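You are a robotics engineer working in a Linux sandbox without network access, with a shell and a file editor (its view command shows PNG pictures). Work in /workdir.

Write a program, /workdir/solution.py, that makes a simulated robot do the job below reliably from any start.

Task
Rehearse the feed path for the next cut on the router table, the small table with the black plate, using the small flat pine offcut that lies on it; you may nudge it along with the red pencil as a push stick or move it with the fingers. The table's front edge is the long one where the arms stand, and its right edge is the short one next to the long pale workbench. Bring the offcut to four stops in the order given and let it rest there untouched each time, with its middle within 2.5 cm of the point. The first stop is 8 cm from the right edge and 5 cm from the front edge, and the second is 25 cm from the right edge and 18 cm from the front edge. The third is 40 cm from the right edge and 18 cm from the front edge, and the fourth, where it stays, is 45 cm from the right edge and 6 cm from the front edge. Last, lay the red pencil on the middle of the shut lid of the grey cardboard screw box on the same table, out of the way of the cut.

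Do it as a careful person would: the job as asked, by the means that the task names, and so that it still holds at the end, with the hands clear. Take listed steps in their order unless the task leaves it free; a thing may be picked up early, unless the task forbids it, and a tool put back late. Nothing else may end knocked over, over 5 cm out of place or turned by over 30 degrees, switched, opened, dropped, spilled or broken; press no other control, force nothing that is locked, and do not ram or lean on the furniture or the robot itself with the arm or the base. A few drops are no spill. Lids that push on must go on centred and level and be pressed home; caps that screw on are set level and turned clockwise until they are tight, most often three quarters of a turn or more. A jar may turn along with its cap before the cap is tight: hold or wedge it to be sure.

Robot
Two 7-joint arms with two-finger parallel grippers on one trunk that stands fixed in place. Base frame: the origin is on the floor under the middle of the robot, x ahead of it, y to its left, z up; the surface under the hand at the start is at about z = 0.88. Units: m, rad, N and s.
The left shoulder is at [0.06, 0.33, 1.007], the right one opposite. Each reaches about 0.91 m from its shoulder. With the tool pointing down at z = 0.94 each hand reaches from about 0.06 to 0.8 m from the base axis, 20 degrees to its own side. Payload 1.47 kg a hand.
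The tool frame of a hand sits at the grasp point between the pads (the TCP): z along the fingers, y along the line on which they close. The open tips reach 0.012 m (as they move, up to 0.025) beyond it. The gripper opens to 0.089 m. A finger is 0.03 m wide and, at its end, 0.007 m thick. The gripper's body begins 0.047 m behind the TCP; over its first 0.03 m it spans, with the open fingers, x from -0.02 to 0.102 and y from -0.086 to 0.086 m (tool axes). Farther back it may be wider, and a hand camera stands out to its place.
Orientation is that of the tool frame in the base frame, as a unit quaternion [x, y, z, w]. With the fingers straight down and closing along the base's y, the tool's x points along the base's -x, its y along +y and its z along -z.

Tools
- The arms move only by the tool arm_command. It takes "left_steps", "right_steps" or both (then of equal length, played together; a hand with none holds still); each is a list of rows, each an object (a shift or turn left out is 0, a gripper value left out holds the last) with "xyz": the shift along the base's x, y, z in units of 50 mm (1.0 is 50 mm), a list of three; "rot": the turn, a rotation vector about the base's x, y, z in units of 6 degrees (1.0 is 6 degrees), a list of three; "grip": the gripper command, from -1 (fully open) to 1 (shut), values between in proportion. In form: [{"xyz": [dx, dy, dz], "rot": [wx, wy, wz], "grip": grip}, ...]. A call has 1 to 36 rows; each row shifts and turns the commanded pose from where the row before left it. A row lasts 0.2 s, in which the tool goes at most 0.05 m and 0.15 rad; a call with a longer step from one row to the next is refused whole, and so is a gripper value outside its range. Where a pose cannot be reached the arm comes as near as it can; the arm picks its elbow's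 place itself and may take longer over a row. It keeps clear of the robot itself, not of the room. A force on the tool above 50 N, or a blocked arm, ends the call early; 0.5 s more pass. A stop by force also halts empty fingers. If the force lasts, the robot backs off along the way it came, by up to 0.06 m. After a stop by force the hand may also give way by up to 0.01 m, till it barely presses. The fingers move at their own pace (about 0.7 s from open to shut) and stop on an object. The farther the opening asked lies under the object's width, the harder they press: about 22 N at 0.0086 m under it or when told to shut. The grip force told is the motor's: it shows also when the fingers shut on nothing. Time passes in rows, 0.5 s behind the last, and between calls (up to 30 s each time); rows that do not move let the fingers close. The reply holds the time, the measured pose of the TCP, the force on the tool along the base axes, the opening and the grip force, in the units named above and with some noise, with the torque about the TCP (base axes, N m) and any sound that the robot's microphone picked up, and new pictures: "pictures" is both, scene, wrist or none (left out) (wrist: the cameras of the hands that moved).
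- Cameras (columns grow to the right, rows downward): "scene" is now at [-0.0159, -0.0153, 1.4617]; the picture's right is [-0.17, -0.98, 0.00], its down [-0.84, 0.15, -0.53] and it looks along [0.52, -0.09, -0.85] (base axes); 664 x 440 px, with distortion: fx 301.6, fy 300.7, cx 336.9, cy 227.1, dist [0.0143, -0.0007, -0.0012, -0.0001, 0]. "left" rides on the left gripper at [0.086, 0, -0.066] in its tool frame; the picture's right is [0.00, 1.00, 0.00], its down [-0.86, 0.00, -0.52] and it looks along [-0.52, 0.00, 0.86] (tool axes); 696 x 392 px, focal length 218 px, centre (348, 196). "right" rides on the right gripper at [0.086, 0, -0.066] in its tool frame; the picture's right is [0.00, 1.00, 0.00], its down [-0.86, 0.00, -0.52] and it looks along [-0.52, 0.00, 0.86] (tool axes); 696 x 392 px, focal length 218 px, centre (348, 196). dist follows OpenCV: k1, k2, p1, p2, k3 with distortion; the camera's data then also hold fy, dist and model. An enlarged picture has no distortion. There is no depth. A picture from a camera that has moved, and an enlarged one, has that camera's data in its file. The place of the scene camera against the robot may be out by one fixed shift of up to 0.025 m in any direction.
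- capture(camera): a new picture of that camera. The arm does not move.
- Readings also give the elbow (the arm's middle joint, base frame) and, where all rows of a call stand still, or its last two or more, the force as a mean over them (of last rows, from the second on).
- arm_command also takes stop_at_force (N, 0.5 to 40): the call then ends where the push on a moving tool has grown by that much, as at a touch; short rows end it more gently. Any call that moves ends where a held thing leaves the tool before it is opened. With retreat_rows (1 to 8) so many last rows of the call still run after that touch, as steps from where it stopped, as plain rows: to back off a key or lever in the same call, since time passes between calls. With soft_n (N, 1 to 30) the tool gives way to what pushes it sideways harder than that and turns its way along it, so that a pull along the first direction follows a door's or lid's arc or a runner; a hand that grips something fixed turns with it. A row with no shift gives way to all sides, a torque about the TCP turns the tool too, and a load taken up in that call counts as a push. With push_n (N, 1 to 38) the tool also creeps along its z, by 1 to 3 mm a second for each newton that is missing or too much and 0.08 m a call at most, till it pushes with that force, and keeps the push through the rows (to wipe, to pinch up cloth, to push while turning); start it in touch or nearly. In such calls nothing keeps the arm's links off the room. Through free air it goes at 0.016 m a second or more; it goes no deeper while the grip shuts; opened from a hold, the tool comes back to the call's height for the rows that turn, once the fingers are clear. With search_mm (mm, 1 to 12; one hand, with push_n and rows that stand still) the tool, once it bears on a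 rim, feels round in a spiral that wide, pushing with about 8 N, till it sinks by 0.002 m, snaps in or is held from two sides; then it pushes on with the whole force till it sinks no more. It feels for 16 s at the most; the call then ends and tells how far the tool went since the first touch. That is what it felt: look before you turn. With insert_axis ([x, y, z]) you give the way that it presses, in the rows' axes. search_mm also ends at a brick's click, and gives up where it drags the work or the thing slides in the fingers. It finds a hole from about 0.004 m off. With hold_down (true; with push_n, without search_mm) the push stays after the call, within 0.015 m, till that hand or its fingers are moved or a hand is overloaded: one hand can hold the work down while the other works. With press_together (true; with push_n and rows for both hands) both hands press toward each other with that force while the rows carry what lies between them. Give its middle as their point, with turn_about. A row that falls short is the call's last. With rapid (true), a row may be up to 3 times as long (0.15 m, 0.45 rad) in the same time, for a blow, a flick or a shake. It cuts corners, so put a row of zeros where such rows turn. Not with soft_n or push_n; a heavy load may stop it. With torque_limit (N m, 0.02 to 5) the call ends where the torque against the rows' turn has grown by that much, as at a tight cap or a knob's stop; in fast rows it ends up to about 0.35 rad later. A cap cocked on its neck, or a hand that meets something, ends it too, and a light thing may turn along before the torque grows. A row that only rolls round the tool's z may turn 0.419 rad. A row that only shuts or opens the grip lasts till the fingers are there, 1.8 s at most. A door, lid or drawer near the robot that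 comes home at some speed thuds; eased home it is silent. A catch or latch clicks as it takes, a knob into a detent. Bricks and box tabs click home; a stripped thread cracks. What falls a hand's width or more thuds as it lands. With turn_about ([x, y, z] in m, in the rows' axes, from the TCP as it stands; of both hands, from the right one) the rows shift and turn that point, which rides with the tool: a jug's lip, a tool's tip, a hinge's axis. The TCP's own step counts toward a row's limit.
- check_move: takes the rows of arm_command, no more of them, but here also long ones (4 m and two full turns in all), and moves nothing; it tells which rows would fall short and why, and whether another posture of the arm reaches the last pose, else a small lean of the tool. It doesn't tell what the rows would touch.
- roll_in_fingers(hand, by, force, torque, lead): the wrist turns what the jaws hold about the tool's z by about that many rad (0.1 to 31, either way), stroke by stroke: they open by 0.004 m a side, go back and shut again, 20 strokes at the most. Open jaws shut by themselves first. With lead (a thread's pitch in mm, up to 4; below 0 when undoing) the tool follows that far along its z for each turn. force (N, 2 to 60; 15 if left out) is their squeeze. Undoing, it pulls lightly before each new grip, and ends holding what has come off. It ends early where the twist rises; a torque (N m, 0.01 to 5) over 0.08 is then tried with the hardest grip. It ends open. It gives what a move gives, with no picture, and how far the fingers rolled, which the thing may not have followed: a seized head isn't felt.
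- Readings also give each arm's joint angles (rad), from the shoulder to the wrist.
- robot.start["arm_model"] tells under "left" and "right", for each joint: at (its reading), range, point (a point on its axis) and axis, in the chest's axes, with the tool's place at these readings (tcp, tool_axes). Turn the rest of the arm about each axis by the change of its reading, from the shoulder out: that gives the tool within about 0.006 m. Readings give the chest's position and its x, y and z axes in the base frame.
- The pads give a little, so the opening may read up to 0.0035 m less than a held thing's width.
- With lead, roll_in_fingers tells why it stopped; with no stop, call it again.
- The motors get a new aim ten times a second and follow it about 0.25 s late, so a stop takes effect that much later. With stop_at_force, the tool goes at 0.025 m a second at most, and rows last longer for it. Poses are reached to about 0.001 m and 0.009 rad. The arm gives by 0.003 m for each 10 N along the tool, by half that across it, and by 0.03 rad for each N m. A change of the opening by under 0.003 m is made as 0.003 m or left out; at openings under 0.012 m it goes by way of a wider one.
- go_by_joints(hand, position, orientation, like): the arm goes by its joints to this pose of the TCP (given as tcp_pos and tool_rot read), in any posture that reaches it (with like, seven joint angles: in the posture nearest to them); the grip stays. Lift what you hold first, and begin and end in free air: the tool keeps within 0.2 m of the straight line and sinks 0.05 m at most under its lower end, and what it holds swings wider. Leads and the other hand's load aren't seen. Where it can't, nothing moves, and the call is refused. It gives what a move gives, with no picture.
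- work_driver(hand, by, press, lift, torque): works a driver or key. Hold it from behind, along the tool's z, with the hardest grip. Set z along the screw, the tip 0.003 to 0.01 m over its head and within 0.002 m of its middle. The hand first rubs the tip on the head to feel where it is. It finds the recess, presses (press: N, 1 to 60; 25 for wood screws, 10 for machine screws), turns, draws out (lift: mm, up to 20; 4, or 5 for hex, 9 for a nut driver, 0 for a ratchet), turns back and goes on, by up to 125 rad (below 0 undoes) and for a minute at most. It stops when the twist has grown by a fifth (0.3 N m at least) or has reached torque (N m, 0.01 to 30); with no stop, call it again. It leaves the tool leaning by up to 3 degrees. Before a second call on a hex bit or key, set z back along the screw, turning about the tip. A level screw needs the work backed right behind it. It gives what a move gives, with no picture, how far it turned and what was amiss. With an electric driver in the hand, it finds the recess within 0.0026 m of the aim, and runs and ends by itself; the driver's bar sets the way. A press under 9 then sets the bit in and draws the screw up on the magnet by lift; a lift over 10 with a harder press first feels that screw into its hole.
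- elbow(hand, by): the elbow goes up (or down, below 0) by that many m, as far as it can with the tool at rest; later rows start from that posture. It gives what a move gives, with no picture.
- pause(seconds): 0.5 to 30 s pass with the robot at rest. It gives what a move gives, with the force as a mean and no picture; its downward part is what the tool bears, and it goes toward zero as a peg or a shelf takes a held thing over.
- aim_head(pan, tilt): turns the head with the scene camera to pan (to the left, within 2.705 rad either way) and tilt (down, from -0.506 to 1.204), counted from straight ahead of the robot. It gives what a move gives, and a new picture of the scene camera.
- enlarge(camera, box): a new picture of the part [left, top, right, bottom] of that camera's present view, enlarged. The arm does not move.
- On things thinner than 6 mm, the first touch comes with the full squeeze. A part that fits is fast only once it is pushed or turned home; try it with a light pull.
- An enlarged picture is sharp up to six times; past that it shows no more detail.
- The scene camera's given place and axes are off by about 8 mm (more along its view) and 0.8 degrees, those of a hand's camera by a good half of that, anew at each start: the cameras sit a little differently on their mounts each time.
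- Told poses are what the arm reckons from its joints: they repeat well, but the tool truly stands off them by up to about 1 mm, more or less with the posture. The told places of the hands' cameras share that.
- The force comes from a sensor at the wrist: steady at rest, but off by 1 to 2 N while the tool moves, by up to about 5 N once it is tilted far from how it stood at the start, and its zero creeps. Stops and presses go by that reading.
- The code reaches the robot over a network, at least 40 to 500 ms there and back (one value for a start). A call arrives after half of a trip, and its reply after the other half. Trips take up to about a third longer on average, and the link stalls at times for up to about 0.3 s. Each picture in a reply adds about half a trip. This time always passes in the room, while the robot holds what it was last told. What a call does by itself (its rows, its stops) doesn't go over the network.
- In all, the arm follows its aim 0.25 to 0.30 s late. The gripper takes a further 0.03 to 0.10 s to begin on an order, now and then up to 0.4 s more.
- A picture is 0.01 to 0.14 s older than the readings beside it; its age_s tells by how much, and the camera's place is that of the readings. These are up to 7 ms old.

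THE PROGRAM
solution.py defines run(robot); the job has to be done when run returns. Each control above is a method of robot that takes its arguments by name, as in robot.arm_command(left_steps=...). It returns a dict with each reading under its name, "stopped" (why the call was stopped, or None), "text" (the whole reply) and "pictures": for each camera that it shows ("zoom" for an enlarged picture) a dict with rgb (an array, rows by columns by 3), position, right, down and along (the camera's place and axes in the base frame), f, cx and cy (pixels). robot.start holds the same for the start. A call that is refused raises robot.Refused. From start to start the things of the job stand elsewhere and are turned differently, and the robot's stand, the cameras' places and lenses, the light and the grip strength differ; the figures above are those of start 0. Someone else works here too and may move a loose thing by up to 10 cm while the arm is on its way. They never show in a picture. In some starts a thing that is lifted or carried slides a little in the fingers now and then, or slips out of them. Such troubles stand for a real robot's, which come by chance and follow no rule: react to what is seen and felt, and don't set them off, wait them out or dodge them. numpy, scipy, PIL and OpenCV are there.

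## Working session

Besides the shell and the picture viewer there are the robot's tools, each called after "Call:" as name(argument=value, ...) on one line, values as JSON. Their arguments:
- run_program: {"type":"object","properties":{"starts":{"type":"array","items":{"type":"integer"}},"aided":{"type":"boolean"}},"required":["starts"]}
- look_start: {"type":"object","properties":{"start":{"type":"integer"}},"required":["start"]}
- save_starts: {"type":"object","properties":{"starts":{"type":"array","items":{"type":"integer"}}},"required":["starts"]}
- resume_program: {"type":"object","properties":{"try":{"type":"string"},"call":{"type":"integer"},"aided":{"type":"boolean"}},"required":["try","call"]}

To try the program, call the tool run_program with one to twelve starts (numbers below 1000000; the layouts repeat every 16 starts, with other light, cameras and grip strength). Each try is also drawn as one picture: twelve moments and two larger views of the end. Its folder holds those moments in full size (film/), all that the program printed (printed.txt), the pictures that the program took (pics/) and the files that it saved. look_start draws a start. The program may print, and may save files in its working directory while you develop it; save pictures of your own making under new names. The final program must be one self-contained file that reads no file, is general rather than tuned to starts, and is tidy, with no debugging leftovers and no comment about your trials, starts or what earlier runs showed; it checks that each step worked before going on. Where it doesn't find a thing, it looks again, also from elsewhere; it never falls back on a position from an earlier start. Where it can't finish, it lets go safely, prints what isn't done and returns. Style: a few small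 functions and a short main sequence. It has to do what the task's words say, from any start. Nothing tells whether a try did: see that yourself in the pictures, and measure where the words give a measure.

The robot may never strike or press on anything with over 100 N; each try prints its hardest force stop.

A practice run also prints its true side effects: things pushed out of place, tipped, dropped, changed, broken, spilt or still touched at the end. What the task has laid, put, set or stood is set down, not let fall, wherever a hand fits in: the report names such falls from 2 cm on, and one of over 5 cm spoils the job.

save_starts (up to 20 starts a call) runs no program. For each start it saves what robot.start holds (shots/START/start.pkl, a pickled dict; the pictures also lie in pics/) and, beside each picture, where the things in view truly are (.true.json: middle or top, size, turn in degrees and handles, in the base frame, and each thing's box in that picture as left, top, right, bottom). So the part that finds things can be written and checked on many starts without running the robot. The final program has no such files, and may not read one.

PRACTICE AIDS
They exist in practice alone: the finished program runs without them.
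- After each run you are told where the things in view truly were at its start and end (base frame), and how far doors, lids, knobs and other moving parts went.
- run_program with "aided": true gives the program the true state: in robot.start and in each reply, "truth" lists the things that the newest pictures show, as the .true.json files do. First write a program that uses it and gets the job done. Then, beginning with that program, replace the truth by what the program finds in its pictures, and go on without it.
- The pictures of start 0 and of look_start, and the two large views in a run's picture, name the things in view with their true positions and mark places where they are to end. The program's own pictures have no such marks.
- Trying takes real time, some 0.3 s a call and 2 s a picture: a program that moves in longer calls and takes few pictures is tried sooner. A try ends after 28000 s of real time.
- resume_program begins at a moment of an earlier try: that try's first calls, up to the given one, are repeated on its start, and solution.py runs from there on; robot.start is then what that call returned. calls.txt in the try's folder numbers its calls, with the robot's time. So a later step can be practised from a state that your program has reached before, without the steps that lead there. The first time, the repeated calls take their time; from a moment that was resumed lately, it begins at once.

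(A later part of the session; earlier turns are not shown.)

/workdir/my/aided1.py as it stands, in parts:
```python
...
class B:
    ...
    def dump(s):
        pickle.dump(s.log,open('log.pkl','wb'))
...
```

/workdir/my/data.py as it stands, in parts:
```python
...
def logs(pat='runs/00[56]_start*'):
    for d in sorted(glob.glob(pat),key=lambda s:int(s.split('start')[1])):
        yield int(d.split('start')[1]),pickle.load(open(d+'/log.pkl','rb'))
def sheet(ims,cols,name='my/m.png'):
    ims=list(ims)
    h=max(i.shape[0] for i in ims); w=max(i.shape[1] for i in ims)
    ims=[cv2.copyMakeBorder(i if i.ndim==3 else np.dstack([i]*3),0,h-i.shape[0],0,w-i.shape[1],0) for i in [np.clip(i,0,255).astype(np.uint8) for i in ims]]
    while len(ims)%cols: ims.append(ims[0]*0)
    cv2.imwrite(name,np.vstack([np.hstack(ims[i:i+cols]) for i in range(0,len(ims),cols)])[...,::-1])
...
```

View /workdir/start0/pics/000_scene.png

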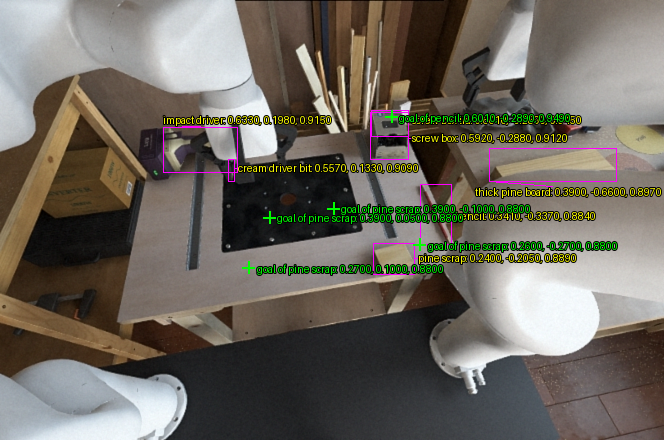

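```bash
cd /workdir; cat > my/v1.py <<'E'
import sys; sys.path.insert(0,'my')
from data import *
ims=[]
for st,L in logs():
    if st in (0,5,12):
        for tag,pic,tr,s in L:
            if tag in('scene','survey0','survey1','survey2'): ims.append(pic['rgb'])
sheet(ims[:4]+ims[8:12],2)
E
python3 my/v1.py
```

```text
(no output)
```

View /workdir/my/m.png

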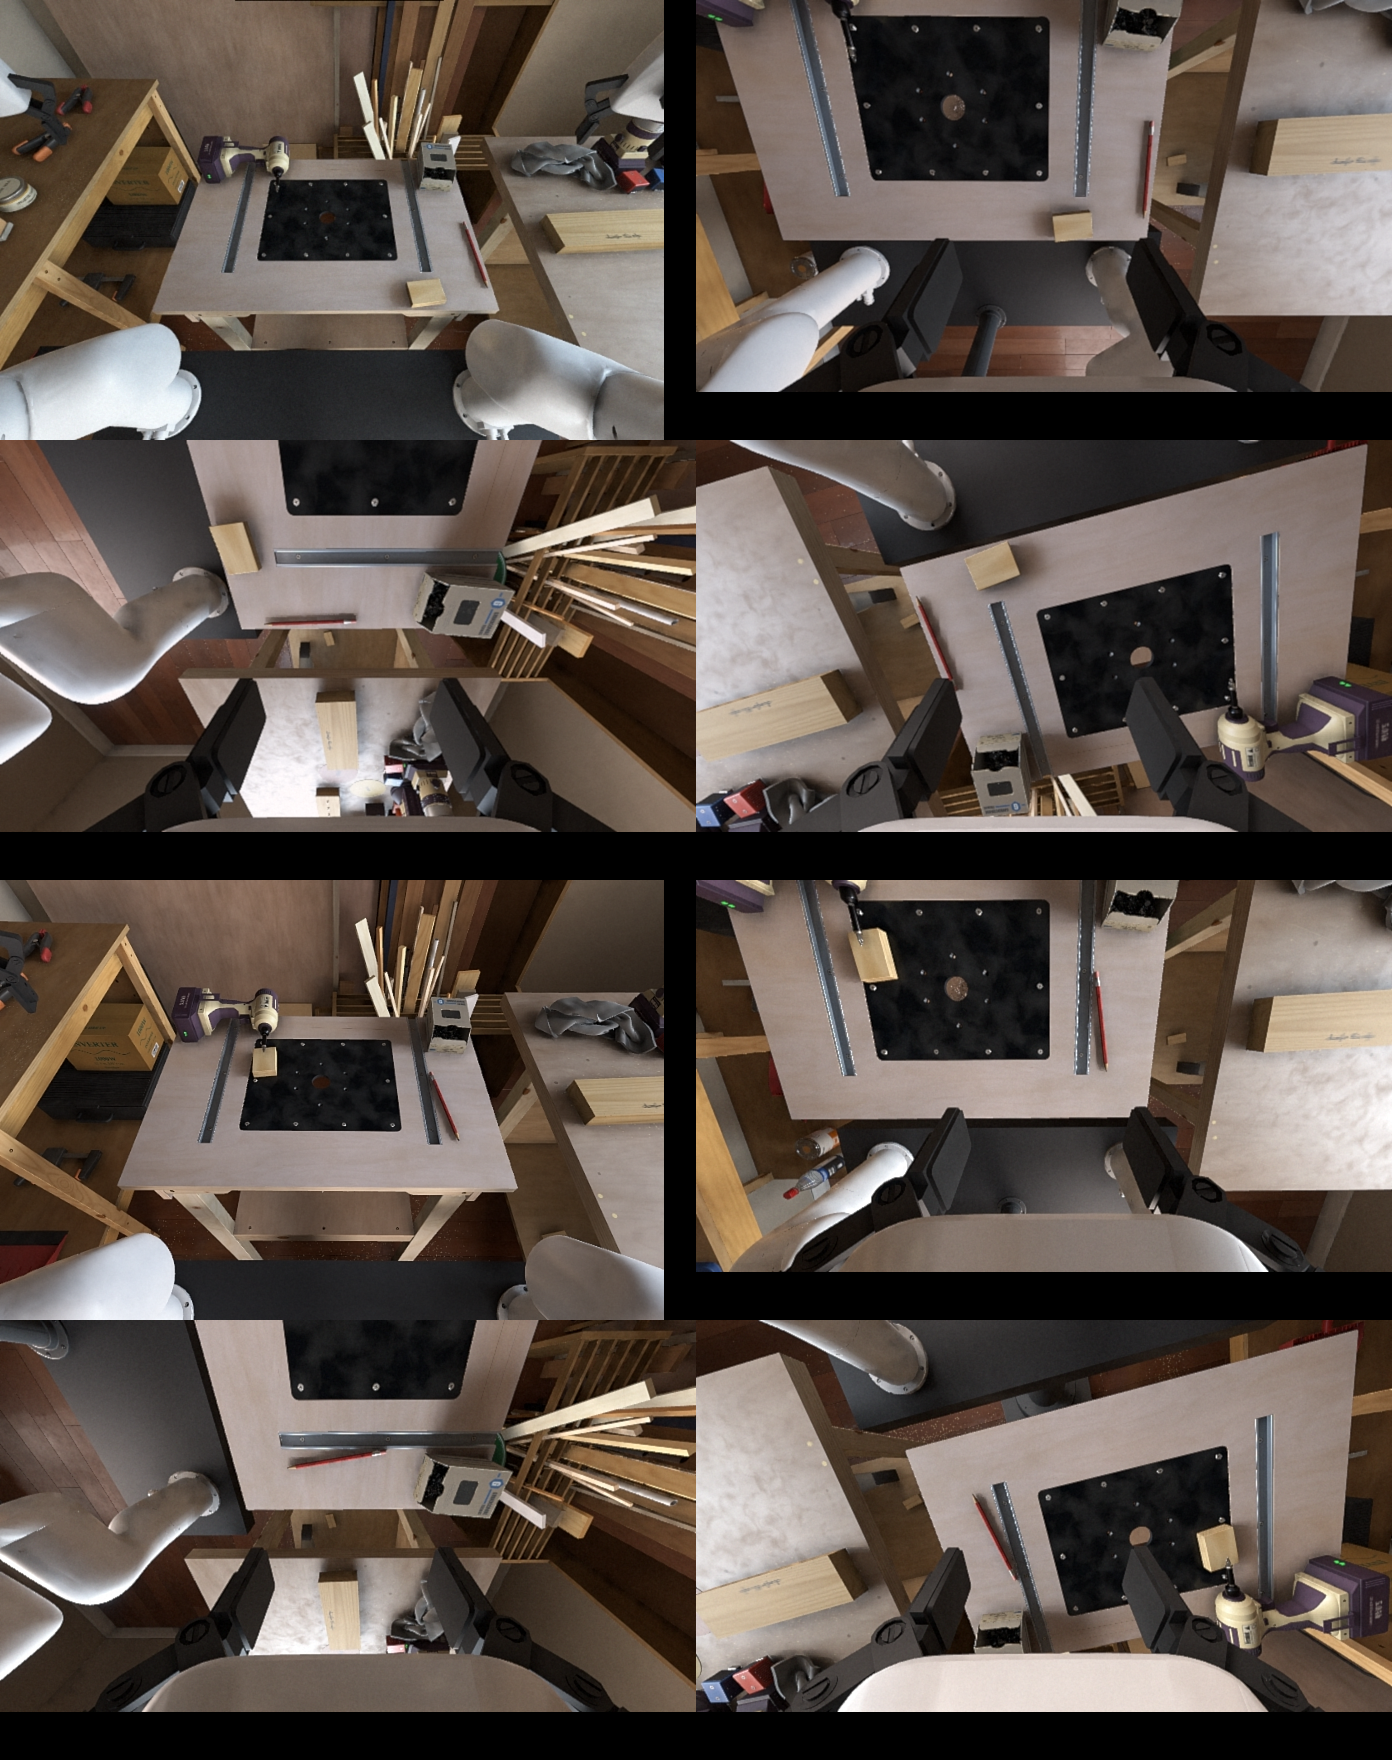

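```bash
cd /workdir; cat > my/v2.py <<'E'
import sys; sys.path.insert(0,'my')
from data import *
for st,L in logs():
    print(st,[ (t) for t,p,tr,s in L][:3], len(L))
    from scipy.spatial.transform import Rotation as Rot
    for tag,pic,tr,s in L:
        if tag=='survey0':
            R=Rot.from_quat(s['right_tool_rot']); p=np.array(s['right_tcp_pos'])
            print('  cam in tool',np.round(R.inv().apply(pic['position']-p),4),np.round(R.inv().apply(pic['along']),3),np.round(R.inv().apply(pic['right']),3),pic['f'],pic['cx'],pic['cy'],[k for k in pic])
    if st==0:
        for k,v in L[1][2].items(): print(k,v)
E
python3 my/v2.py
```

```text
0 ['scene', 'survey0', 'survey1'] 31
  cam in tool [ 0.0874 -0.0009 -0.0648] [-0.519 -0.001  0.855] [0.    1.    0.002] 217.8 348.0 196.0 ['position', 'right', 'down', 'along', 'f', 'cx', 'cy', 'age_s', 'rgb']
pine scrap {'name': 'pine scrap', 'centre': [0.24, -0.205, 0.889], 'size': [0.07, 0.05, 0.018], 'yaw': -83.0, 'tilt': 0, 'foot_top_z': [0.88, 0.898]}
router table front edge {'name': 'router table front edge', 'top': [0.25, 0.0, 0.88], 'size': [0.66, 0.08], 'yaw': -90.0}
black insert plate {'name': 'black insert plate', 'top': [0.4, 0.0, 0.88], 'size': [0.26, 0.1], 'yaw': -90.0}
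router table top {'name': 'router table top', 'top': [0.4, 0.0, 0.88], 'size': [0.66, 0.36], 'yaw': -90.0}
pencil {'name': 'pencil', 'centre': [0.341, -0.337, 0.884], 'size': [0.172, 0.008, 0.008], 'yaw': -178.0, 'tilt': 0, 'foot_top_z': [0.88, 0.888]}
screw box lid {'name': 'screw box lid', 'centre': [0.601, -0.289, 0.945], 'handles': [[0.556, -0.285, 0.945]], 'moves': 'turns', 'axis': [0.1, 1.0, 0.0], 'pivot': [0.649, -0.294, 0.944], 'now': -0.0, 'shut_open': [0.0, 150.0]}
front left middle plate screw {'name': 'front left middle plate screw', 'centre': [0.338, 0.049, 0.873], 'moves': 'slides', 'axis': [0.0, 0.0, 1.0], 'now': -0.0, 'shut_open': [0.0, 0.008]}
front right middle plate screw {'name': 'front right middle plate screw', 'centre': [0.337, -0.047, 0.873], 'moves': 'slides', 'axis': [0.0, 0.0, 1.0], 'now': -0.0, 'shut_open': [0.0, 0.008]}
front left corner plate screw {'name': 'front left corner plate screw', 'centre': [0.338, 0.145, 0.873], 'moves': 'slides', 'axis': [0.0, 0.0, 1.0], 'now': -0.0, 'shut_open': [0.0, 0.008]}
cream driver bit {'name': 'cream driver bit', 'centre': [0.557, 0.133, 0.909], 'moves': 'turns', 'axis': [-1.0, -0.09, 0.0], 'pivot': [0.577, 0.135, 0.909], 'now': -0.0, 'shut_open': [0.0, 360.0]}
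front right corner plate screw {'name': 'front right corner plate screw', 'centre': [0.337, -0.143, 0.873], 'moves': 'slides', 'axis': [0.0, 0.0, 1.0], 'now': -0.0, 'shut_open': [0.0, 0.008]}
cream driver trigger {'name': 'cream driver trigger', 'centre': [0.61, 0.185, 0.911], 'handles': [[0.601, 0.184, 0.911]], 'moves': 'slides', 'axis': [1.0, 0.09, 0.0], 'now': -0.0, 'shut_open': [0.0, 0.008]}
screw box {'name': 'screw box', 'centre': [0.592, -0.288, 0.912], 'size': [0.081, 0.115, 0.064], 'yaw': -96.0, 'tilt': 0, 'foot_top_z': [0.88, 0.944]}
cream driver direction switch {'name': 'cream driver direction switch', 'centre': [0.631, 0.174, 0.907], 'handles': [[0.631, 0.173, 0.929], [0.631, 0.175, 0.884]], 'moves': 'slides', 'axis': [0.0, -0.05, 1.0], 'now': -0.004, 'shut_open': [-0.004, 0.004]}
impact driver {'name': 'impact driver', 'centre': [0.633, 0.198, 0.915], 'size': [0.174, 0.073, 0.12], 'yaw': -85.0, 'tilt': 90, 'foot_top_z': [0.875, 0.956]}
thick pine board {'name': 'thick pine board', 'centre': [0.39, -0.66, 0.897], 'size': [0.28, 0.09, 0.034], 'yaw': -87.0, 'tilt': 0, 'foot_top_z': [0.88, 0.914]}
five amp hour battery {'name': 'five amp hour battery', 'centre': [0.616, 0.31, 0.917], 'size': [0.052, 0.072, 0.112], 'yaw': -85.0, 'tilt': 90, 'foot_top_z': [0.88, 0.954]}
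grey rag {'name': 'grey rag', 'centre': [0.617, -0.617, 0.908], 'corners': [[0.686, -0.578, 0.903], [0.616, -0.507, 0.908], [0.522, -0.73, 0.915], [0.61, -0.734, 0.92]], 'top_z': 0.956, 'own_corners': [[0.582, -0.555, 0.885], [0.681, -0.627, 0.887], [0.522, -0.73, 0.915], [0.654, -0.593, 0.944]], 'lies_open': 0.2}
1 ['scene', 'survey0', 'survey1'] 31
  cam in tool [ 0.0873  0.0009 -0.0653] [-0.517 -0.001  0.856] [0.    1.    0.002] 217.8 348.0 196.0 ['position', 'right', 'down', 'along', 'f', 'cx', 'cy', 'age_s', 'rgb']
2 ['scene', 'survey0', 'survey1'] 31
  cam in tool [ 0.0855 -0.0005 -0.0658] [-0.519 -0.     0.855] [0.    1.    0.001] 217.8 348.0 196.0 ['position', 'right', 'down', 'along', 'f', 'cx', 'cy', 'age_s', 'rgb']
3 ['scene', 'survey0', 'survey1'] 31
  cam in tool [ 0.0858  0.001  -0.0658] [-0.519  0.002  0.855] [ 0.002  1.    -0.001] 217.8 348.0 196.0 ['position', 'right', 'down', 'along', 'f', 'cx', 'cy', 'age_s', 'rgb']
4 ['scene', 'survey0', 'survey1'] 35
  cam in tool [ 0.087   0.001  -0.0658] [-0.517  0.001  0.856] [ 0.001  1.    -0.001] 217.8 348.0 196.0 ['position', 'right', 'down', 'along', 'f', 'cx', 'cy', 'age_s', 'rgb']
5 ['scene', 'survey0', 'survey1'] 27
  cam in tool [ 0.0857  0.0012 -0.0657] [-0.516  0.002  0.856] [ 0.001  1.    -0.002] 217.8 348.0 196.0 ['position', 'right', 'down', 'along', 'f', 'cx', 'cy', 'age_s', 'rgb']
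6 ['scene', 'survey0', 'survey1'] 35
  cam in tool [ 0.0866 -0.0013 -0.0654] [-0.518 -0.002  0.855] [-0.001  1.     0.001] 217.8 348.0 196.0 ['position', 'right', 'down', 'along', 'f', 'cx', 'cy', 'age_s', 'rgb']
7 ['scene', 'survey0', 'survey1'] 27
  cam in tool [ 0.0871 -0.0003 -0.0653] [-0.519 -0.003  0.855] [-0.002  1.     0.002] 217.8 348.0 196.0 ['position', 'right', 'down', 'along', 'f', 'cx', 'cy', 'age_s', 'rgb']
8 ['scene', 'survey0', 'survey1'] 31
  cam in tool [ 0.0861 -0.0009 -0.0656] [-0.518 -0.001  0.855] [-0.003  1.    -0.   ] 217.8 348.0 196.0 ['position', 'right', 'down', 'along', 'f', 'cx', 'cy', 'age_s', 'rgb']
9 ['scene', 'survey0', 'survey1'] 31
  cam in tool [ 0.0868 -0.     -0.0651] [-0.518 -0.003  0.855] [-0.003  1.     0.002] 217.8 348.0 196.0 ['position', 'right', 'down', 'along', 'f', 'cx', 'cy', 'age_s', 'rgb']
10 ['scene', 'survey0', 'survey1'] 33
  cam in tool [ 0.0878  0.0003 -0.0652] [-0.519 -0.001  0.855] [-0.001  1.     0.001] 217.8 348.0 196.0 ['position', 'right', 'down', 'along', 'f', 'cx', 'cy', 'age_s', 'rgb']
11 ['scene', 'survey0', 'survey1'] 33
  cam in tool [ 0.088  -0.0001 -0.0646] [-0.518 -0.001  0.855] [-0.     1.     0.001] 217.8 348.0 196.0 ['position', 'right', 'down', 'along', 'f', 'cx', 'cy', 'age_s', 'rgb']
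12 ['scene', 'survey0', 'survey1'] 37
  cam in tool [ 0.0859 -0.0001 -0.0653] [-0.518  0.     0.855] [0.001 1.    0.   ] 217.8 348.0 196.0 ['position', 'right', 'down', 'along', 'f', 'cx', 'cy', 'age_s', 'rgb']
13 ['scene', 'survey0', 'survey1'] 31
  cam in tool [ 0.0868 -0.0012 -0.0655] [-0.517  0.001  0.856] [-0.     1.    -0.001] 217.8 348.0 196.0 ['position', 'right', 'down', 'along', 'f', 'cx', 'cy', 'age_s', 'rgb']
```

```bash
cd /workdir; cat > my/vis.py <<'E'
from collections import namedtuple
import cv2
import numpy as np
from scipy.spatial.transform import Rotation

Shape = namedtuple('Shape', 'name tint heights turn faint sure patches')
Found = namedtuple('Found', 'score xy yaw')

def yellowness(r, g, b): return np.log((g + 20) / (b + 20))
def redness(r, g, b): return np.log((r + 20) / (g + 20))
def lightness(r, g, b): return np.log(r + 20)

PLATE = Shape('plate', lightness, [0.0], np.pi, 0.2, 0.7,
              [(0, 0, 0.29, 0.356, 1), (0, 0, 0.25, 0.316, 0), (0, 0, 0.03, 0.03, 0.7)])
OFFCUT = Shape('offcut', yellowness, [0.0, 0.018], np.pi, 0.03, 0.6,
               [(0, 0, 0.094, 0.074, 0), (0, 0, 0.07, 0.05, 1)])
PENCIL = Shape('pencil', redness, [0.004], 2 * np.pi, 0.06, 0.6,
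               [(0, 0, 0.2, 0.024, 0), (0.0045, 0, 0.136, 0.008, 1), (-0.083, 0, 0.01, 0.008, 0.6)])
LID = Shape('lid', lightness, [0.065], 2 * np.pi, 0.08, 0.6,
            [(-0.005, 0, 0.104, 0.076, 1), (-0.0095, 0, 0.029, 0.041, 0), (-0.05, 0, 0.014, 0.022, 0),
             (-0.054, 0, 0.01, 0.076, 0), (0.032, 0.021, 0.018, 0.018, 0.2), (0.027, -0.004, 0.005, 0.024, 0.4)])

def turned(xy, yaw):
    c, s = np.cos(yaw), np.sin(yaw)
    return np.asarray(xy) @ np.array([[c, s], [-s, c]])

def grid(half, pitch):
    a, b = (np.arange(-n, n + 1) * pitch for n in np.ceil(np.broadcast_to(half, 2) / pitch))
    return np.stack(np.meshgrid(a, b, indexing='ij'), -1)

def project(pic, xy, z):
    d = np.concatenate([xy, np.full_like(xy[..., :1], z)], -1) - pic['position']
    depth = np.maximum(d @ pic['along'], 1e-3)
    x, y = d @ pic['right'] / depth, d @ pic['down'] / depth
    k1, k2, p1, p2, k3 = pic.get('dist', [0] * 5)
    r = np.minimum(x * x + y * y, 3)
    s = 1 + r * (k1 + r * (k2 + r * k3))
    x, y = x * s + 2 * p1 * x * y + p2 * (r + 2 * x * x), y * s + 2 * p2 * x * y + p1 * (r + 2 * y * y)
    return np.float32(pic['cx'] + pic['f'] * x), np.float32(pic['cy'] + pic.get('fy', pic['f']) * y)

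def top_view(pic, tint, xy, z):
    image = tint(*np.float32(pic['rgb']).transpose(2, 0, 1))
    if 'hidden' in pic: image[pic['hidden']] = np.nan
    return cv2.remap(image, *project(pic, xy, z), cv2.INTER_LINEAR, borderValue=np.nan)

def stencil(shape, yaw, pitch):
    x, y, length, width, _ = shape.patches[0]
    local = turned(grid(np.abs(turned([[length, width], [length, -width]], yaw)).max(0) / 2 + abs(x), pitch), -yaw)
    covers = [np.clip((np.array(p[2:4]) / 2 - abs(local - p[:2])) / pitch + 0.5, 0, 1).prod(-1) for p in shape.patches]
    value = np.full(local.shape[:2], float(shape.patches[0][4]))
    for cover, patch in zip(covers, shape.patches):
        value += cover * (patch[4] - value)
    value -= np.average(value, weights=covers[0])
    return value, covers[0] / covers[0].sum()

def match(pic, shape, z, centre, span, yaws, pitch, allowed=None):
    size = np.hypot(*shape.patches[0][2:4]) / 2
    xy = centre + grid(np.add(span, size), pitch)
    view = np.min([top_view(pic, shape.tint, xy, z + h) for h in shape.heights], 0)
    seen = ~np.isnan(view)
    if allowed is not None: seen &= allowed(xy)
    view, seen = np.where(seen, view, 0).astype(np.float32), np.float32(seen)
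    within = (abs(xy - centre) <= span).all(-1)
    best = Found(-1, centre, 0)
    for yaw in yaws:
        value, weight = stencil(shape, yaw, pitch)
        n, v, vv, t, tt, vt = (cv2.filter2D(a, -1, weight * k) for a, k in
                               [(seen, 1), (view, 1), (view ** 2, 1), (seen, value), (seen, value ** 2), (view, value)])
        n = np.maximum(n, 1e-3)
        spread = np.maximum(vv - v * v / n, 0) + shape.faint ** 2 * 0.25
        score = within * (vt - v * t / n) / np.sqrt(spread * (weight * value ** 2).sum())
        i = np.unravel_index(score.argmax(), score.shape)
        if score[i] > best.score: best = Found(score[i], xy[i], yaw)
    return best

def find(pic, shape, z, centre, span, allowed=None, step=np.radians(6)):
    rough = match(pic, shape, z, centre, span, np.arange(0, shape.turn, step), 0.003, allowed)
    return match(pic, shape, z, rough.xy, 0.012, rough.yaw + np.linspace(-step, step, 13), 0.001, allowed)

def hide_fingers(pic, s, hand='right'):
    R = Rotation.from_quat(s[hand + '_tool_rot']); p = np.array(s[hand + '_tcp_pos']); w = s[hand + '_width']
    tip = p + R.apply([0.022, w / 2 - 0.004, 0.0253 - 2.7 * (w - 0.019) ** 2 + 0.003])
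    col, row = project(pic, tip[:2], tip[2])
    rows, cols = np.indices(pic['rgb'].shape[:2])
    pic['hidden'] = (rows > 310) | (rows > row) & (abs(cols - pic['cx']) > col - pic['cx'] - 4)
    return pic
E
cat > my/v3.py <<'E'
import sys,time; sys.path.insert(0,'my')
from data import logs,sheet
from vis import *
def wrap(a,p=np.pi): return (a+p/2)%p-p/2
which=sys.argv[1]
shape={'pine scrap':OFFCUT,'pencil':PENCIL,'screw box lid':LID}[which]
rows=[]
for st,L in logs():
    t=L[0][2]['router table top']['top']; org=np.array([t[0]-.19,t[1]-.35])
    allowed=(lambda xy:((xy-org>0.003)&(xy-org<[0.447,0.697])).all(-1)) if shape is not LID else None
    for i,(tag,pic,tr,s) in enumerate(L):
        if tag in('end',) or 'held' in tag: continue
        if 'dist' not in pic:
            hand=min(['left','right'],key=lambda h:np.linalg.norm(pic['position']-s[h+'_tcp_pos']))
            hide_fingers(pic,s,hand)
        if which not in tr: continue
        T=tr[which]; z=0.88
        if which=='pencil' and T['centre'][2]>0.92: z=0.945
        t0=time.time()
        f=find(pic,shape,z,org+[0.225,0.35],np.array([0.225,0.35]),allowed if z<0.9 else None)
        e=(f.xy-T['centre'][:2])*1000
        ye=np.degrees(wrap(f.yaw-np.radians(T.get('yaw',-6)),shape.turn))
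        c,r=project(pic,np.array(T['centre'][:2]),T['centre'][2])
        vis=0<c<pic['rgb'].shape[1] and 0<r<pic['rgb'].shape[0] and not('hidden' in pic and pic['hidden'][int(r),int(c)])
        rows.append((st,i,tag,f.score,*e,ye,vis,time.time()-t0))
import pickle; pickle.dump(rows,open('my/res_%s.pkl'%which.replace(' ','_'),'wb'))
for tag in sorted({r[2] for r in rows}):
    R=[r for r in rows if r[2]==tag]
    ok=[r for r in R if np.hypot(r[4],r[5])<(45 if tag=='scene' else 20)]
    bad=[r for r in R if r not in ok]
    if ok: print('%-18s n=%d ok=%d score min %.2f med %.2f | err rms %.1f %.1f max %.1f yaw max %.1f'%(tag,len(R),len(ok),min(r[3] for r in ok),np.median([r[3] for r in ok]),np.sqrt(np.mean([r[4]**2 for r in ok])),np.sqrt(np.mean([r[5]**2 for r in ok])),max(np.hypot(r[4],r[5]) for r in ok),max(abs(r[6]) for r in ok)),end='')
    else: print(tag,len(R),end='')
    print(' | bad max score %.2f'%max([r[3] for r in bad]+[0]),[(r[0],r[1],round(float(r[3]),2)) for r in bad if r[7]][:6])
print('time',np.mean([r[8] for r in rows]))
E
(time python3 my/v3.py 'pine scrap') > my/o1.txt 2>&1 & (time python3 my/v3.py pencil) > my/o2.txt 2>&1; wait; cat my/o1.txt my/o2.txt
```

```text
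Still running in the background as job /tmp/bash_jobs.1000/564240a91fe2 (pid 1569).
```

```bash
cd /workdir; cat my/o1.txt my/o2.txt
```

```text
lid 14 | bad max score 0.62 []
lost               n=4 ok=4 score min 0.86 med 0.90 | err rms 3.9 5.5 max 10.0 yaw max 3.0 | bad max score 0.00 []
pencil hover       n=27 ok=1 score min 0.92 med 0.92 | err rms 5.0 1.0 max 5.1 yaw max 0.0 | bad max score 0.61 [(1, 4, 0.61)]
pencil low         n=27 ok=1 score min 0.64 med 0.64 | err rms 5.0 3.0 max 5.8 yaw max 0.0 | bad max score 0.54 []
pencil put         n=25 ok=2 score min 0.86 med 0.86 | err rms 2.0 3.5 max 4.5 yaw max 1.0 | bad max score 0.63 []
pine scrap hover   n=61 ok=61 score min 0.81 med 0.89 | err rms 3.4 3.9 max 10.0 yaw max 5.0 | bad max score 0.00 []
pine scrap low     n=61 ok=61 score min 0.73 med 0.88 | err rms 3.6 4.1 max 15.6 yaw max 7.0 | bad max score 0.00 []
pine scrap put     n=56 ok=55 score min 0.82 med 0.89 | err rms 3.2 3.9 max 10.0 yaw max 5.0 | bad max score 0.50 []
scene              n=14 ok=14 score min 0.64 med 0.75 | err rms 12.0 18.4 max 33.1 yaw max 87.0 | bad max score 0.00 []
survey0            n=14 ok=14 score min 0.75 med 0.83 | err rms 4.9 6.2 max 11.7 yaw max 5.0 | bad max score 0.00 []
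survey1            n=14 ok=3 score min 0.81 med 0.83 | err rms 3.6 5.1 max 7.8 yaw max 1.0 | bad max score 0.64 []
survey2            n=14 ok=10 score min 0.73 med 0.82 | err rms 5.0 4.3 max 13.5 yaw max 3.0 | bad max score 0.63 []
time 1.022057104686956

real	5m40.064s
user	5m36.641s
sys	0m0.258s
lid                n=14 ok=12 score min 0.83 med 0.91 | err rms 5.2 4.2 max 11.7 yaw max 1.0 | bad max score 0.48 []
lost               n=4 ok=2 score min 0.84 med 0.85 | err rms 1.6 8.5 max 9.1 yaw max 0.0 | bad max score 0.68 [(12, 17, 0.68)]
pencil hover       n=27 ok=27 score min 0.84 med 0.91 | err rms 3.5 6.0 max 17.0 yaw max 180.0 | bad max score 0.00 []
pencil low         n=27 ok=26 score min 0.76 med 0.89 | err rms 4.1 6.0 max 16.0 yaw max 180.0 | bad max score 0.64 []
pencil put         n=25 ok=25 score min 0.87 med 0.90 | err rms 2.3 5.4 max 13.0 yaw max 180.0 | bad max score 0.00 []
pine scrap hover   n=61 ok=28 score min 0.43 med 0.87 | err rms 4.3 8.8 max 19.7 yaw max 180.0 | bad max score 0.78 [(0, 16, 0.76), (5, 8, 0.77), (6, 20, 0.62), (12, 18, 0.78), (13, 8, 0.75), (13, 20, 0.72)]
pine scrap low     n=61 ok=10 score min 0.51 med 0.64 | err rms 4.3 11.0 max 19.0 yaw max 180.0 | bad max score 0.64 [(8, 5, 0.61), (9, 9, 0.64), (11, 13, 0.58)]
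pine scrap put     n=56 ok=24 score min 0.42 med 0.87 | err rms 4.6 8.3 max 17.1 yaw max 180.0 | bad max score 0.77 [(0, 15, 0.77), (6, 19, 0.64), (13, 19, 0.71)]
scene              n=14 ok=14 score min 0.59 med 0.89 | err rms 13.9 19.2 max 33.2 yaw max 180.0 | bad max score 0.00 []
survey0            n=14 ok=14 score min 0.79 med 0.90 | err rms 5.2 2.4 max 9.1 yaw max 180.0 | bad max score 0.00 []
survey1            n=14 ok=14 score min 0.51 med 0.90 | err rms 3.8 5.4 max 13.0 yaw max 2.0 | bad max score 0.00 []
survey2            n=14 ok=14 score min 0.61 med 0.90 | err rms 6.3 5.2 max 18.4 yaw max 180.0 | bad max score 0.00 []
time 2.2884200663725056

real	12m39.100s
user	12m34.649s
sys	0m0.389s
```

```bash
cd /workdir; cat > my/v4.py <<'E'
import pickle,numpy as np,sys
for w,tags in (('pine_scrap',('pine scrap low','pine scrap hover')),('pencil',('pencil low','pencil hover','pencil put'))):
    rows=pickle.load(open('my/res_%s.pkl'%w,'rb'))
    for st in range(14):
        print(w,st,' '.join('%s%d(%.2f %+.0f %+.0f %+.0f)'%(r[2].split()[-1][0],r[1],*r[3:7]) for r in rows if r[0]==st and r[2] in tags))
E
python3 my/v4.py
```

```text
pine_scrap 0 h8(0.81 +0 +4 +0) l9(0.78 +0 +5 +0) h12(0.89 -1 +5 +0) l13(0.85 +0 +6 +0) h16(0.91 +0 +3 +0) l17(0.93 +0 +4 +0) h20(0.91 +0 +3 +0) l21(0.91 +0 +4 +0)
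pine_scrap 1 h8(0.89 -1 -0 +0) l9(0.91 +0 -0 +0) h12(0.93 +1 -0 +0) l13(0.91 +1 +1 +0) h16(0.89 +0 -1 +1) l17(0.91 +1 -1 +2) h20(0.90 +0 -1 +1) l21(0.91 +1 -1 +1)
pine_scrap 2 h8(0.86 -2 -2 +0) l9(0.84 +0 -2 -1) h12(0.90 +0 -3 +0) l13(0.87 +0 -2 +0) h16(0.86 -2 -2 +0) l17(0.85 -1 -2 +0) h20(0.86 -2 -3 +0) l21(0.86 -1 -2 -1)
pine_scrap 3 h8(0.89 +2 +2 +0) l9(0.91 +2 +1 +1) h12(0.92 +2 +2 +0) l13(0.92 +2 +1 +0) h16(0.89 +1 +2 +0) l17(0.91 +1 +1 +0) h20(0.89 +2 +1 +0) l21(0.93 +2 -0 +0)
pine_scrap 4 h8(0.88 -2 -2 +0) l9(0.89 +0 -0 +0) h12(0.92 -0 -0 +0) l13(0.89 -0 -1 +0) h16(0.86 +1 +1 +1) l17(0.89 +1 +1 +0) h20(0.87 -1 -0 +2) l21(0.88 +0 -0 +0) h24(0.88 -2 -1 -1) l25(0.88 -1 -0 -3)
pine_scrap 5 h4(0.92 -3 +1 +0) l5(0.91 -3 -0 +0) h8(0.93 -3 +1 +0) l9(0.91 -3 -0 +0) h12(0.89 -5 -0 +0) l13(0.89 -5 -0 -1) h16(0.89 -4 -0 +0) l17(0.88 -4 -0 -1)
pine_scrap 6 h8(0.88 +1 +9 +4) l9(0.88 +1 +9 +1) h12(0.90 +1 +10 +1) l13(0.88 +2 +9 +1) h16(0.90 +0 +9 +1) l17(0.90 +1 +9 +1) h20(0.88 +1 +9 +1) l21(0.88 +1 +9 +1) h24(0.89 +1 +9 +1) l25(0.89 +1 +8 +1)
pine_scrap 7 h4(0.85 -7 -0 +1) l5(0.80 -4 -1 -1) h8(0.88 -7 +1 +0) l9(0.79 -6 -0 +0) h12(0.81 -8 -0 -1) l13(0.78 -3 -0 +0) h16(0.82 -8 -0 -1) l17(0.77 -4 -0 +0)
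pine_scrap 8 h4(0.87 +6 +3 +0) l5(0.87 +5 +1 +1) h8(0.91 +5 +2 +1) l9(0.90 +4 +1 +1) h12(0.85 +6 +3 +0) l13(0.85 +4 +2 +0) h16(0.87 +6 +3 +0) l17(0.87 +5 +2 +0) h20(0.90 +5 +1 +0) l21(0.90 +4 +1 +1)
pine_scrap 9 h8(0.90 +3 +5 +1) l9(0.91 +3 +5 +0) h12(0.88 +3 +6 +1) l13(0.86 +3 +7 +1) h16(0.88 +3 +5 +2) l17(0.92 +3 +5 +0) h20(0.91 +3 +4 +0) l21(0.94 +2 +5 +0)
pine_scrap 10 h10(0.95 -2 +0 +0) l11(0.93 -2 +0 +0) h14(0.91 -2 +2 +0) l15(0.88 -2 +3 -1) h18(0.93 -2 -0 +0) l19(0.93 -2 +1 +0) h22(0.94 -2 -0 +0) l23(0.94 -2 -0 +0)
pine_scrap 11 h8(0.89 +2 +6 +3) l9(0.84 +2 +5 +3) h12(0.87 +2 +6 +1) l13(0.81 +2 +4 +3) h16(0.82 +3 +7 +4) l17(0.80 +3 +5 +4) h20(0.83 +2 +5 +5) l21(0.80 +2 +3 +5)
pine_scrap 12 h8(0.85 -1 -6 +0) l9(0.85 -1 -6 +0) h12(0.86 +7 +4 +0) l13(0.73 +12 +10 +7) h14(0.82 +6 +5 +3) l15(0.80 +10 +8 +1) h18(0.89 +4 +2 +0) l19(0.82 +6 +2 +4) h22(0.92 +5 +3 +0) l23(0.84 +8 +6 +2) h26(0.93 +4 +2 +1) l27(0.85 +8 +6 +1)
pine_scrap 13 h8(0.92 +0 -3 +0) l9(0.87 +0 -3 +0) h12(0.86 +1 -2 +1) l13(0.84 +4 -1 +1) h16(0.85 +0 -2 +1) l17(0.83 +3 -1 +2) h20(0.94 +0 -4 -1) l21(0.89 +3 -2 +0)
pencil 0 h4(0.92 +0 +2 +0) l5(0.91 +0 +1 +0) p7(0.91 +0 +1 +0) h25(0.91 +0 +1 +0) l26(0.88 +0 +1 +0) p29(0.91 -1 +1 +0)
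pencil 1 h4(0.91 +2 -0 +0) l5(0.89 +3 -0 +0) p7(0.92 +1 -1 +0) h25(0.93 +1 -1 +0) l26(0.91 +1 -1 +0) p29(0.90 +1 +7 -180)
pencil 2 h4(0.87 -5 +3 -1) l5(0.85 -7 +5 -1) p7(0.89 +0 -6 +0) h25(0.89 +0 -6 +0) l26(0.88 +0 -5 +0) p29(0.90 +1 +8 +179)
pencil 3 h4(0.84 +3 -2 +0) l5(0.83 -2 +6 -180) p7(0.95 -4 +0 +0) h25(0.93 -5 +0 +0) l26(0.93 -4 +0 +0) p29(0.92 -4 -0 +0)
pencil 4 h4(0.88 +3 -0 +0) l5(0.85 +9 -3 -180) p7(0.91 +0 +0 -1) h29(0.91 +0 +0 -1) l30(0.90 +0 +1 +0) p33(0.91 +0 +8 -180)
pencil 5 h21(0.91 +0 +4 -1) l22(0.89 -2 +2 -1) p25(0.91 -2 +1 +0)
pencil 6 h4(0.91 +4 -1 +0) l5(0.89 +5 -2 +0) p7(0.94 +1 +9 +0) h29(0.93 +1 +9 +0) l30(0.92 +1 +8 +0) p33(0.90 +1 +1 -180)
pencil 7 h21(0.89 -3 +7 +0) l22(0.89 -4 +6 +0) p25(0.87 -6 -11 +179)
pencil 8 h25(0.85 +0 +6 +0) l26(0.85 +0 +6 -1) p29(0.92 +1 +7 +0)
pencil 9 h4(0.91 +7 -0 +0) l5(0.89 +5 +1 +0) p7(0.93 -1 +5 +0) h25(0.92 -1 +5 +0) l26(0.92 -1 +5 +0) p29(0.90 +0 +13 -180)
pencil 10 h4(0.89 +8 -5 -180) l5(0.76 +10 -6 +0) h6(0.88 +5 -10 +179) l7(0.87 +0 -3 -1) p9(0.93 +0 -1 +0) h27(0.91 -1 -4 -1) l28(0.86 -1 -3 -1) p31(0.90 -3 -3 +0)
pencil 11 h4(0.91 -2 +16 -179) l5(0.90 -1 +13 -179) p7(0.90 +2 +4 +0) h25(0.90 +2 +4 +0) l26(0.64 -1 +22 +0) h27(0.91 +1 +17 -179) l28(0.88 +1 +16 -179) p31(0.89 +3 +5 +0)
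pencil 12 h4(0.88 -7 -2 -180) l5(0.86 -7 -3 -179) p7(0.89 +1 -0 +0) h31(0.88 +1 -1 +0) l32(0.82 +1 +11 -180) p35(0.87 -2 -1 +0)
pencil 13 h4(0.89 +4 -0 +0) l5(0.83 +6 +6 -1) p7(0.90 +4 +1 +0) h25(0.90 +4 +1 +0) l26(0.89 +4 +5 +0) p29(0.89 +2 -1 -1)
```

```bash
cd /workdir; cat > my/cal.py <<'E'
from vis import *
from scipy.optimize import least_squares
# axis, offset from the plate's middle, sign of the step in lightness along the axis, reach to each side
EDGES = [(0, -0.24, 1, 0.33), (1, -0.35, 1, 0.2), (0, -0.125, -1, 0.14), (0, 0.125, 1, 0.14), (1, -0.158, -1, 0.11), (1, 0.158, 1, 0.11)]

def axes(pic): return np.array([pic['right'], pic['down'], pic['along']])

def corrected(pic, mount):
    right, down, along = Rotation.from_rotvec(mount[3:]).as_matrix() @ axes(pic)
    return dict(pic, position=pic['position'] + mount[:3] @ axes(pic), right=right, down=down, along=along)

def edge_rays(pic, plate, z, axis, offset, sign, reach):
    local = grid([0.02, reach], 0.001)[:, ::10] + [offset, 0]
    xy = plate.xy + turned(local[..., ::-1] if axis else local, plate.yaw)
    view = top_view(pic, lambda r, g, b: b, xy, z)
    step = sign * (view[4:] - view[:-4])
    keep = ~np.isnan(step).any(0) & (np.nan_to_num(step).max(0) > 15)
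    step = np.maximum(step[:, keep], 0)
    near = abs(np.arange(len(step))[:, None] - step.argmax(0)) <= 3
    weight = (near * step ** 2)[..., None]
    points = (weight * xy[2:-2, keep]).sum(0) / weight.sum(0)
    return (np.c_[points, np.full(len(points), z)] - pic['position']) @ axes(pic).T

def fit(views, plate, z0, zs=0.01):
    def misfit(x):
        mount, yaw, z, offsets = x[:6], x[6], x[7], x[8:]
        out = [mount[:3] / 0.004, mount[3:] / 0.006, [(z - z0) / zs]]
        for pic, rays in views:
            pic = corrected(pic, mount)
            for (axis, *_), offset, ray in zip(EDGES, offsets, rays):
                ray = ray @ axes(pic)
                hit = pic['position'] + ray * (z - pic['position'][2]) / ray[:, 2:]
                miss = (turned(hit[:, :2] - plate.xy, -yaw)[:, axis] - offset) / 0.001
                out.append(miss)
        return np.concatenate(out)
    x = np.r_[np.zeros(6), plate.yaw, z0, [e[1] for e in EDGES]]
    x = least_squares(misfit, x, loss='soft_l1', x_scale=0.01).x
    r = least_squares(misfit, x, loss='cauchy', x_scale=0.01)
    return r.x, r.fun
E
cat > my/v5.py <<'E'
import sys,time,pickle; sys.path.insert(0,'my')
from data import logs,sheet
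from cal import *
np.set_printoptions(suppress=True,precision=1,linewidth=200)
out={}
for st,L in logs():
    t=L[0][2]['router table top']['top']; org=np.array([t[0]-.19,t[1]-.35])
    pl=match(L[0][1],PLATE,0.88,np.array([0.5,0]),np.array([0.3,0.4]),np.radians(np.arange(-30,31,3)),0.005)
    views=[];sc=[]
    for tag,pic,tr,s in L[1:4]:
        hide_fingers(pic,s)
        p=match(pic,PLATE,0.88,pl.xy,0.06,pl.yaw+np.radians(np.arange(-4,5,1)),0.003)
        sc.append((round(float(p.score),2),(p.xy-org-[.24,.35])*1000))
        views.append((pic,[edge_rays(pic,p,0.88,*e) for e in EDGES]))
    x,res=fit(views,pl,0.88)
    corner=pl.xy+turned(x[8:10],x[6])
    print(st,'scene %.2f'%pl.score,(pl.xy-org-[.24,.35])*1000,[s[0] for s in sc],'corner',(corner-org)*1000,'yaw %.2f z %.1f'%(np.degrees(x[6]),(x[7]-.88)*1000),'mount',x[:3]*1000,np.degrees(x[3:6]),'inl %.2f'%(abs(res)<1.5).mean(),'plate',(x[10:]-x[[8,8,9,9]])*1000)
    if st==0: print([[len(r) for r in v[1]] for v in views])
    out[st]=x
pickle.dump(out,open('my/mounts.pkl','wb'))
E
time python3 my/v5.py
```

```text
0 scene 0.92 [-5. 25.] [0.9, 0.53, 0.8] corner [-5.5 -2.1] yaw -0.06 z -1.7 mount [-0.1  1.4 -2. ] [ 0.2 -0.4 -0. ] inl 0.94 plate [117.6 373.3 193.4 512.7]
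[[32, 35, 29, 29, 23, 23], [26, 41, 7, 7, 23, 0], [62, 12, 29, 9, 23, 16]]
1 scene 0.80 [15. 10.] [0.78, 0.47, 0.64] corner [-2.6 -3.3] yaw 0.19 z 0.0 mount [ 1.5  0.9 -0.8] [-0.2  0.1  0.2] inl 0.95 plate [116.9 373.4 192.4 512.9]
2 scene 0.80 [-15.  10.] [0.76, 0.53, 0.75] corner [-5.6 -1.7] yaw 0.16 z 1.4 mount [-2.3 -1.   1.4] [-0.6 -0.5  0.3] inl 0.96 plate [116.8 372.1 192.  510.7]
3 scene 0.81 [ 15. -20.] [0.86, 0.53, 0.78] corner [-5.2 -3.5] yaw 0.16 z 1.1 mount [2.  2.  1.8] [-0.  -0.3 -0.1] inl 0.92 plate [116.4 370.7 191.6 509.3]
4 scene 0.63 [15. 10.] [0.73, 0.53, 0.65] corner [-6.5 -6.9] yaw -0.30 z -12.8 mount [ 1.  -1.9  5.6] [-0.1 -0.5  0.2] inl 0.94 plate [119.2 380.6 196.8 522.9]
5 scene 0.88 [ 10. -30.] [0.85, 0.51, 0.77] corner [-3.7 -4.1] yaw 0.15 z 1.9 mount [2.8 1.4 1.9] [ 0.2 -0.1  0.5] inl 0.96 plate [116.6 371.3 192.  510. ]
6 scene 0.75 [-5. 15.] [0.64, 0.49, 0.71] corner [0.5 4.1] yaw 0.68 z 16.7 mount [-0.4  7.4  1.7] [0.5 0.  0.6] inl 0.84 plate [113.2 362.  186.5 497.8]
7 scene 0.61 [20. 20.] [0.68, 0.33, 0.6] corner [-2.5  1. ] yaw 0.11 z 5.9 mount [ 6.5 -0.8  5.9] [ 0.4 -0.1  0.7] inl 0.93 plate [115.7 369.3 190.  507. ]
8 scene 0.77 [0. 5.] [0.67, 0.5, 0.63] corner [-3.6 -1. ] yaw 0.28 z 5.8 mount [-1.1  5.   4. ] [ 0.  -0.2  0.1] inl 0.94 plate [116.  369.4 191.3 507.3]
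9 scene 0.79 [ 5. 20.] [0.81, 0.41, 0.7] corner [ 73.7 -35.9] yaw 20.08 z 55.0 mount [-16.2  19.2 -54.9] [ 0.3 -4.7 19.6] inl 0.84 plate [117.7 373.2 193.9 513.6]
10 scene 0.79 [5. 0.] [0.75, 0.53, 0.79] corner [-3.5 -1.2] yaw -0.01 z 1.7 mount [ 2.9  0.3 -3.9] [ 0.2 -0.1  0.4] inl 0.95 plate [116.1 371.3 191.1 510. ]
11 scene 0.87 [20. 20.] [0.74, 0.49, 0.72] corner [-2.3 -1.4] yaw 0.10 z 2.5 mount [-0.3  1.3 10.5] [ 0.6 -0.2 -0.4] inl 0.91 plate [116.6 370.9 191.6 509.4]
12 scene 0.70 [-15. -20.] [0.77, 0.54, 0.7] corner [-5.1 -2.5] yaw -0.01 z -1.1 mount [ -0.8   6.1 -12.6] [-0.1 -0.1 -0.2] inl 0.95 plate [117.5 373.9 193.  513.4]
13 scene 0.79 [-10.  30.] [0.78, 0.55, 0.66] corner [-5.3 -1.9] yaw -0.16 z -2.1 mount [ -3.1  -1.8 -10.6] [0.2 0.1 0.2] inl 0.96 plate [117.3 373.4 193.  512.7]
real	0m21.808s
user	0m21.221s
sys	0m0.346s
```

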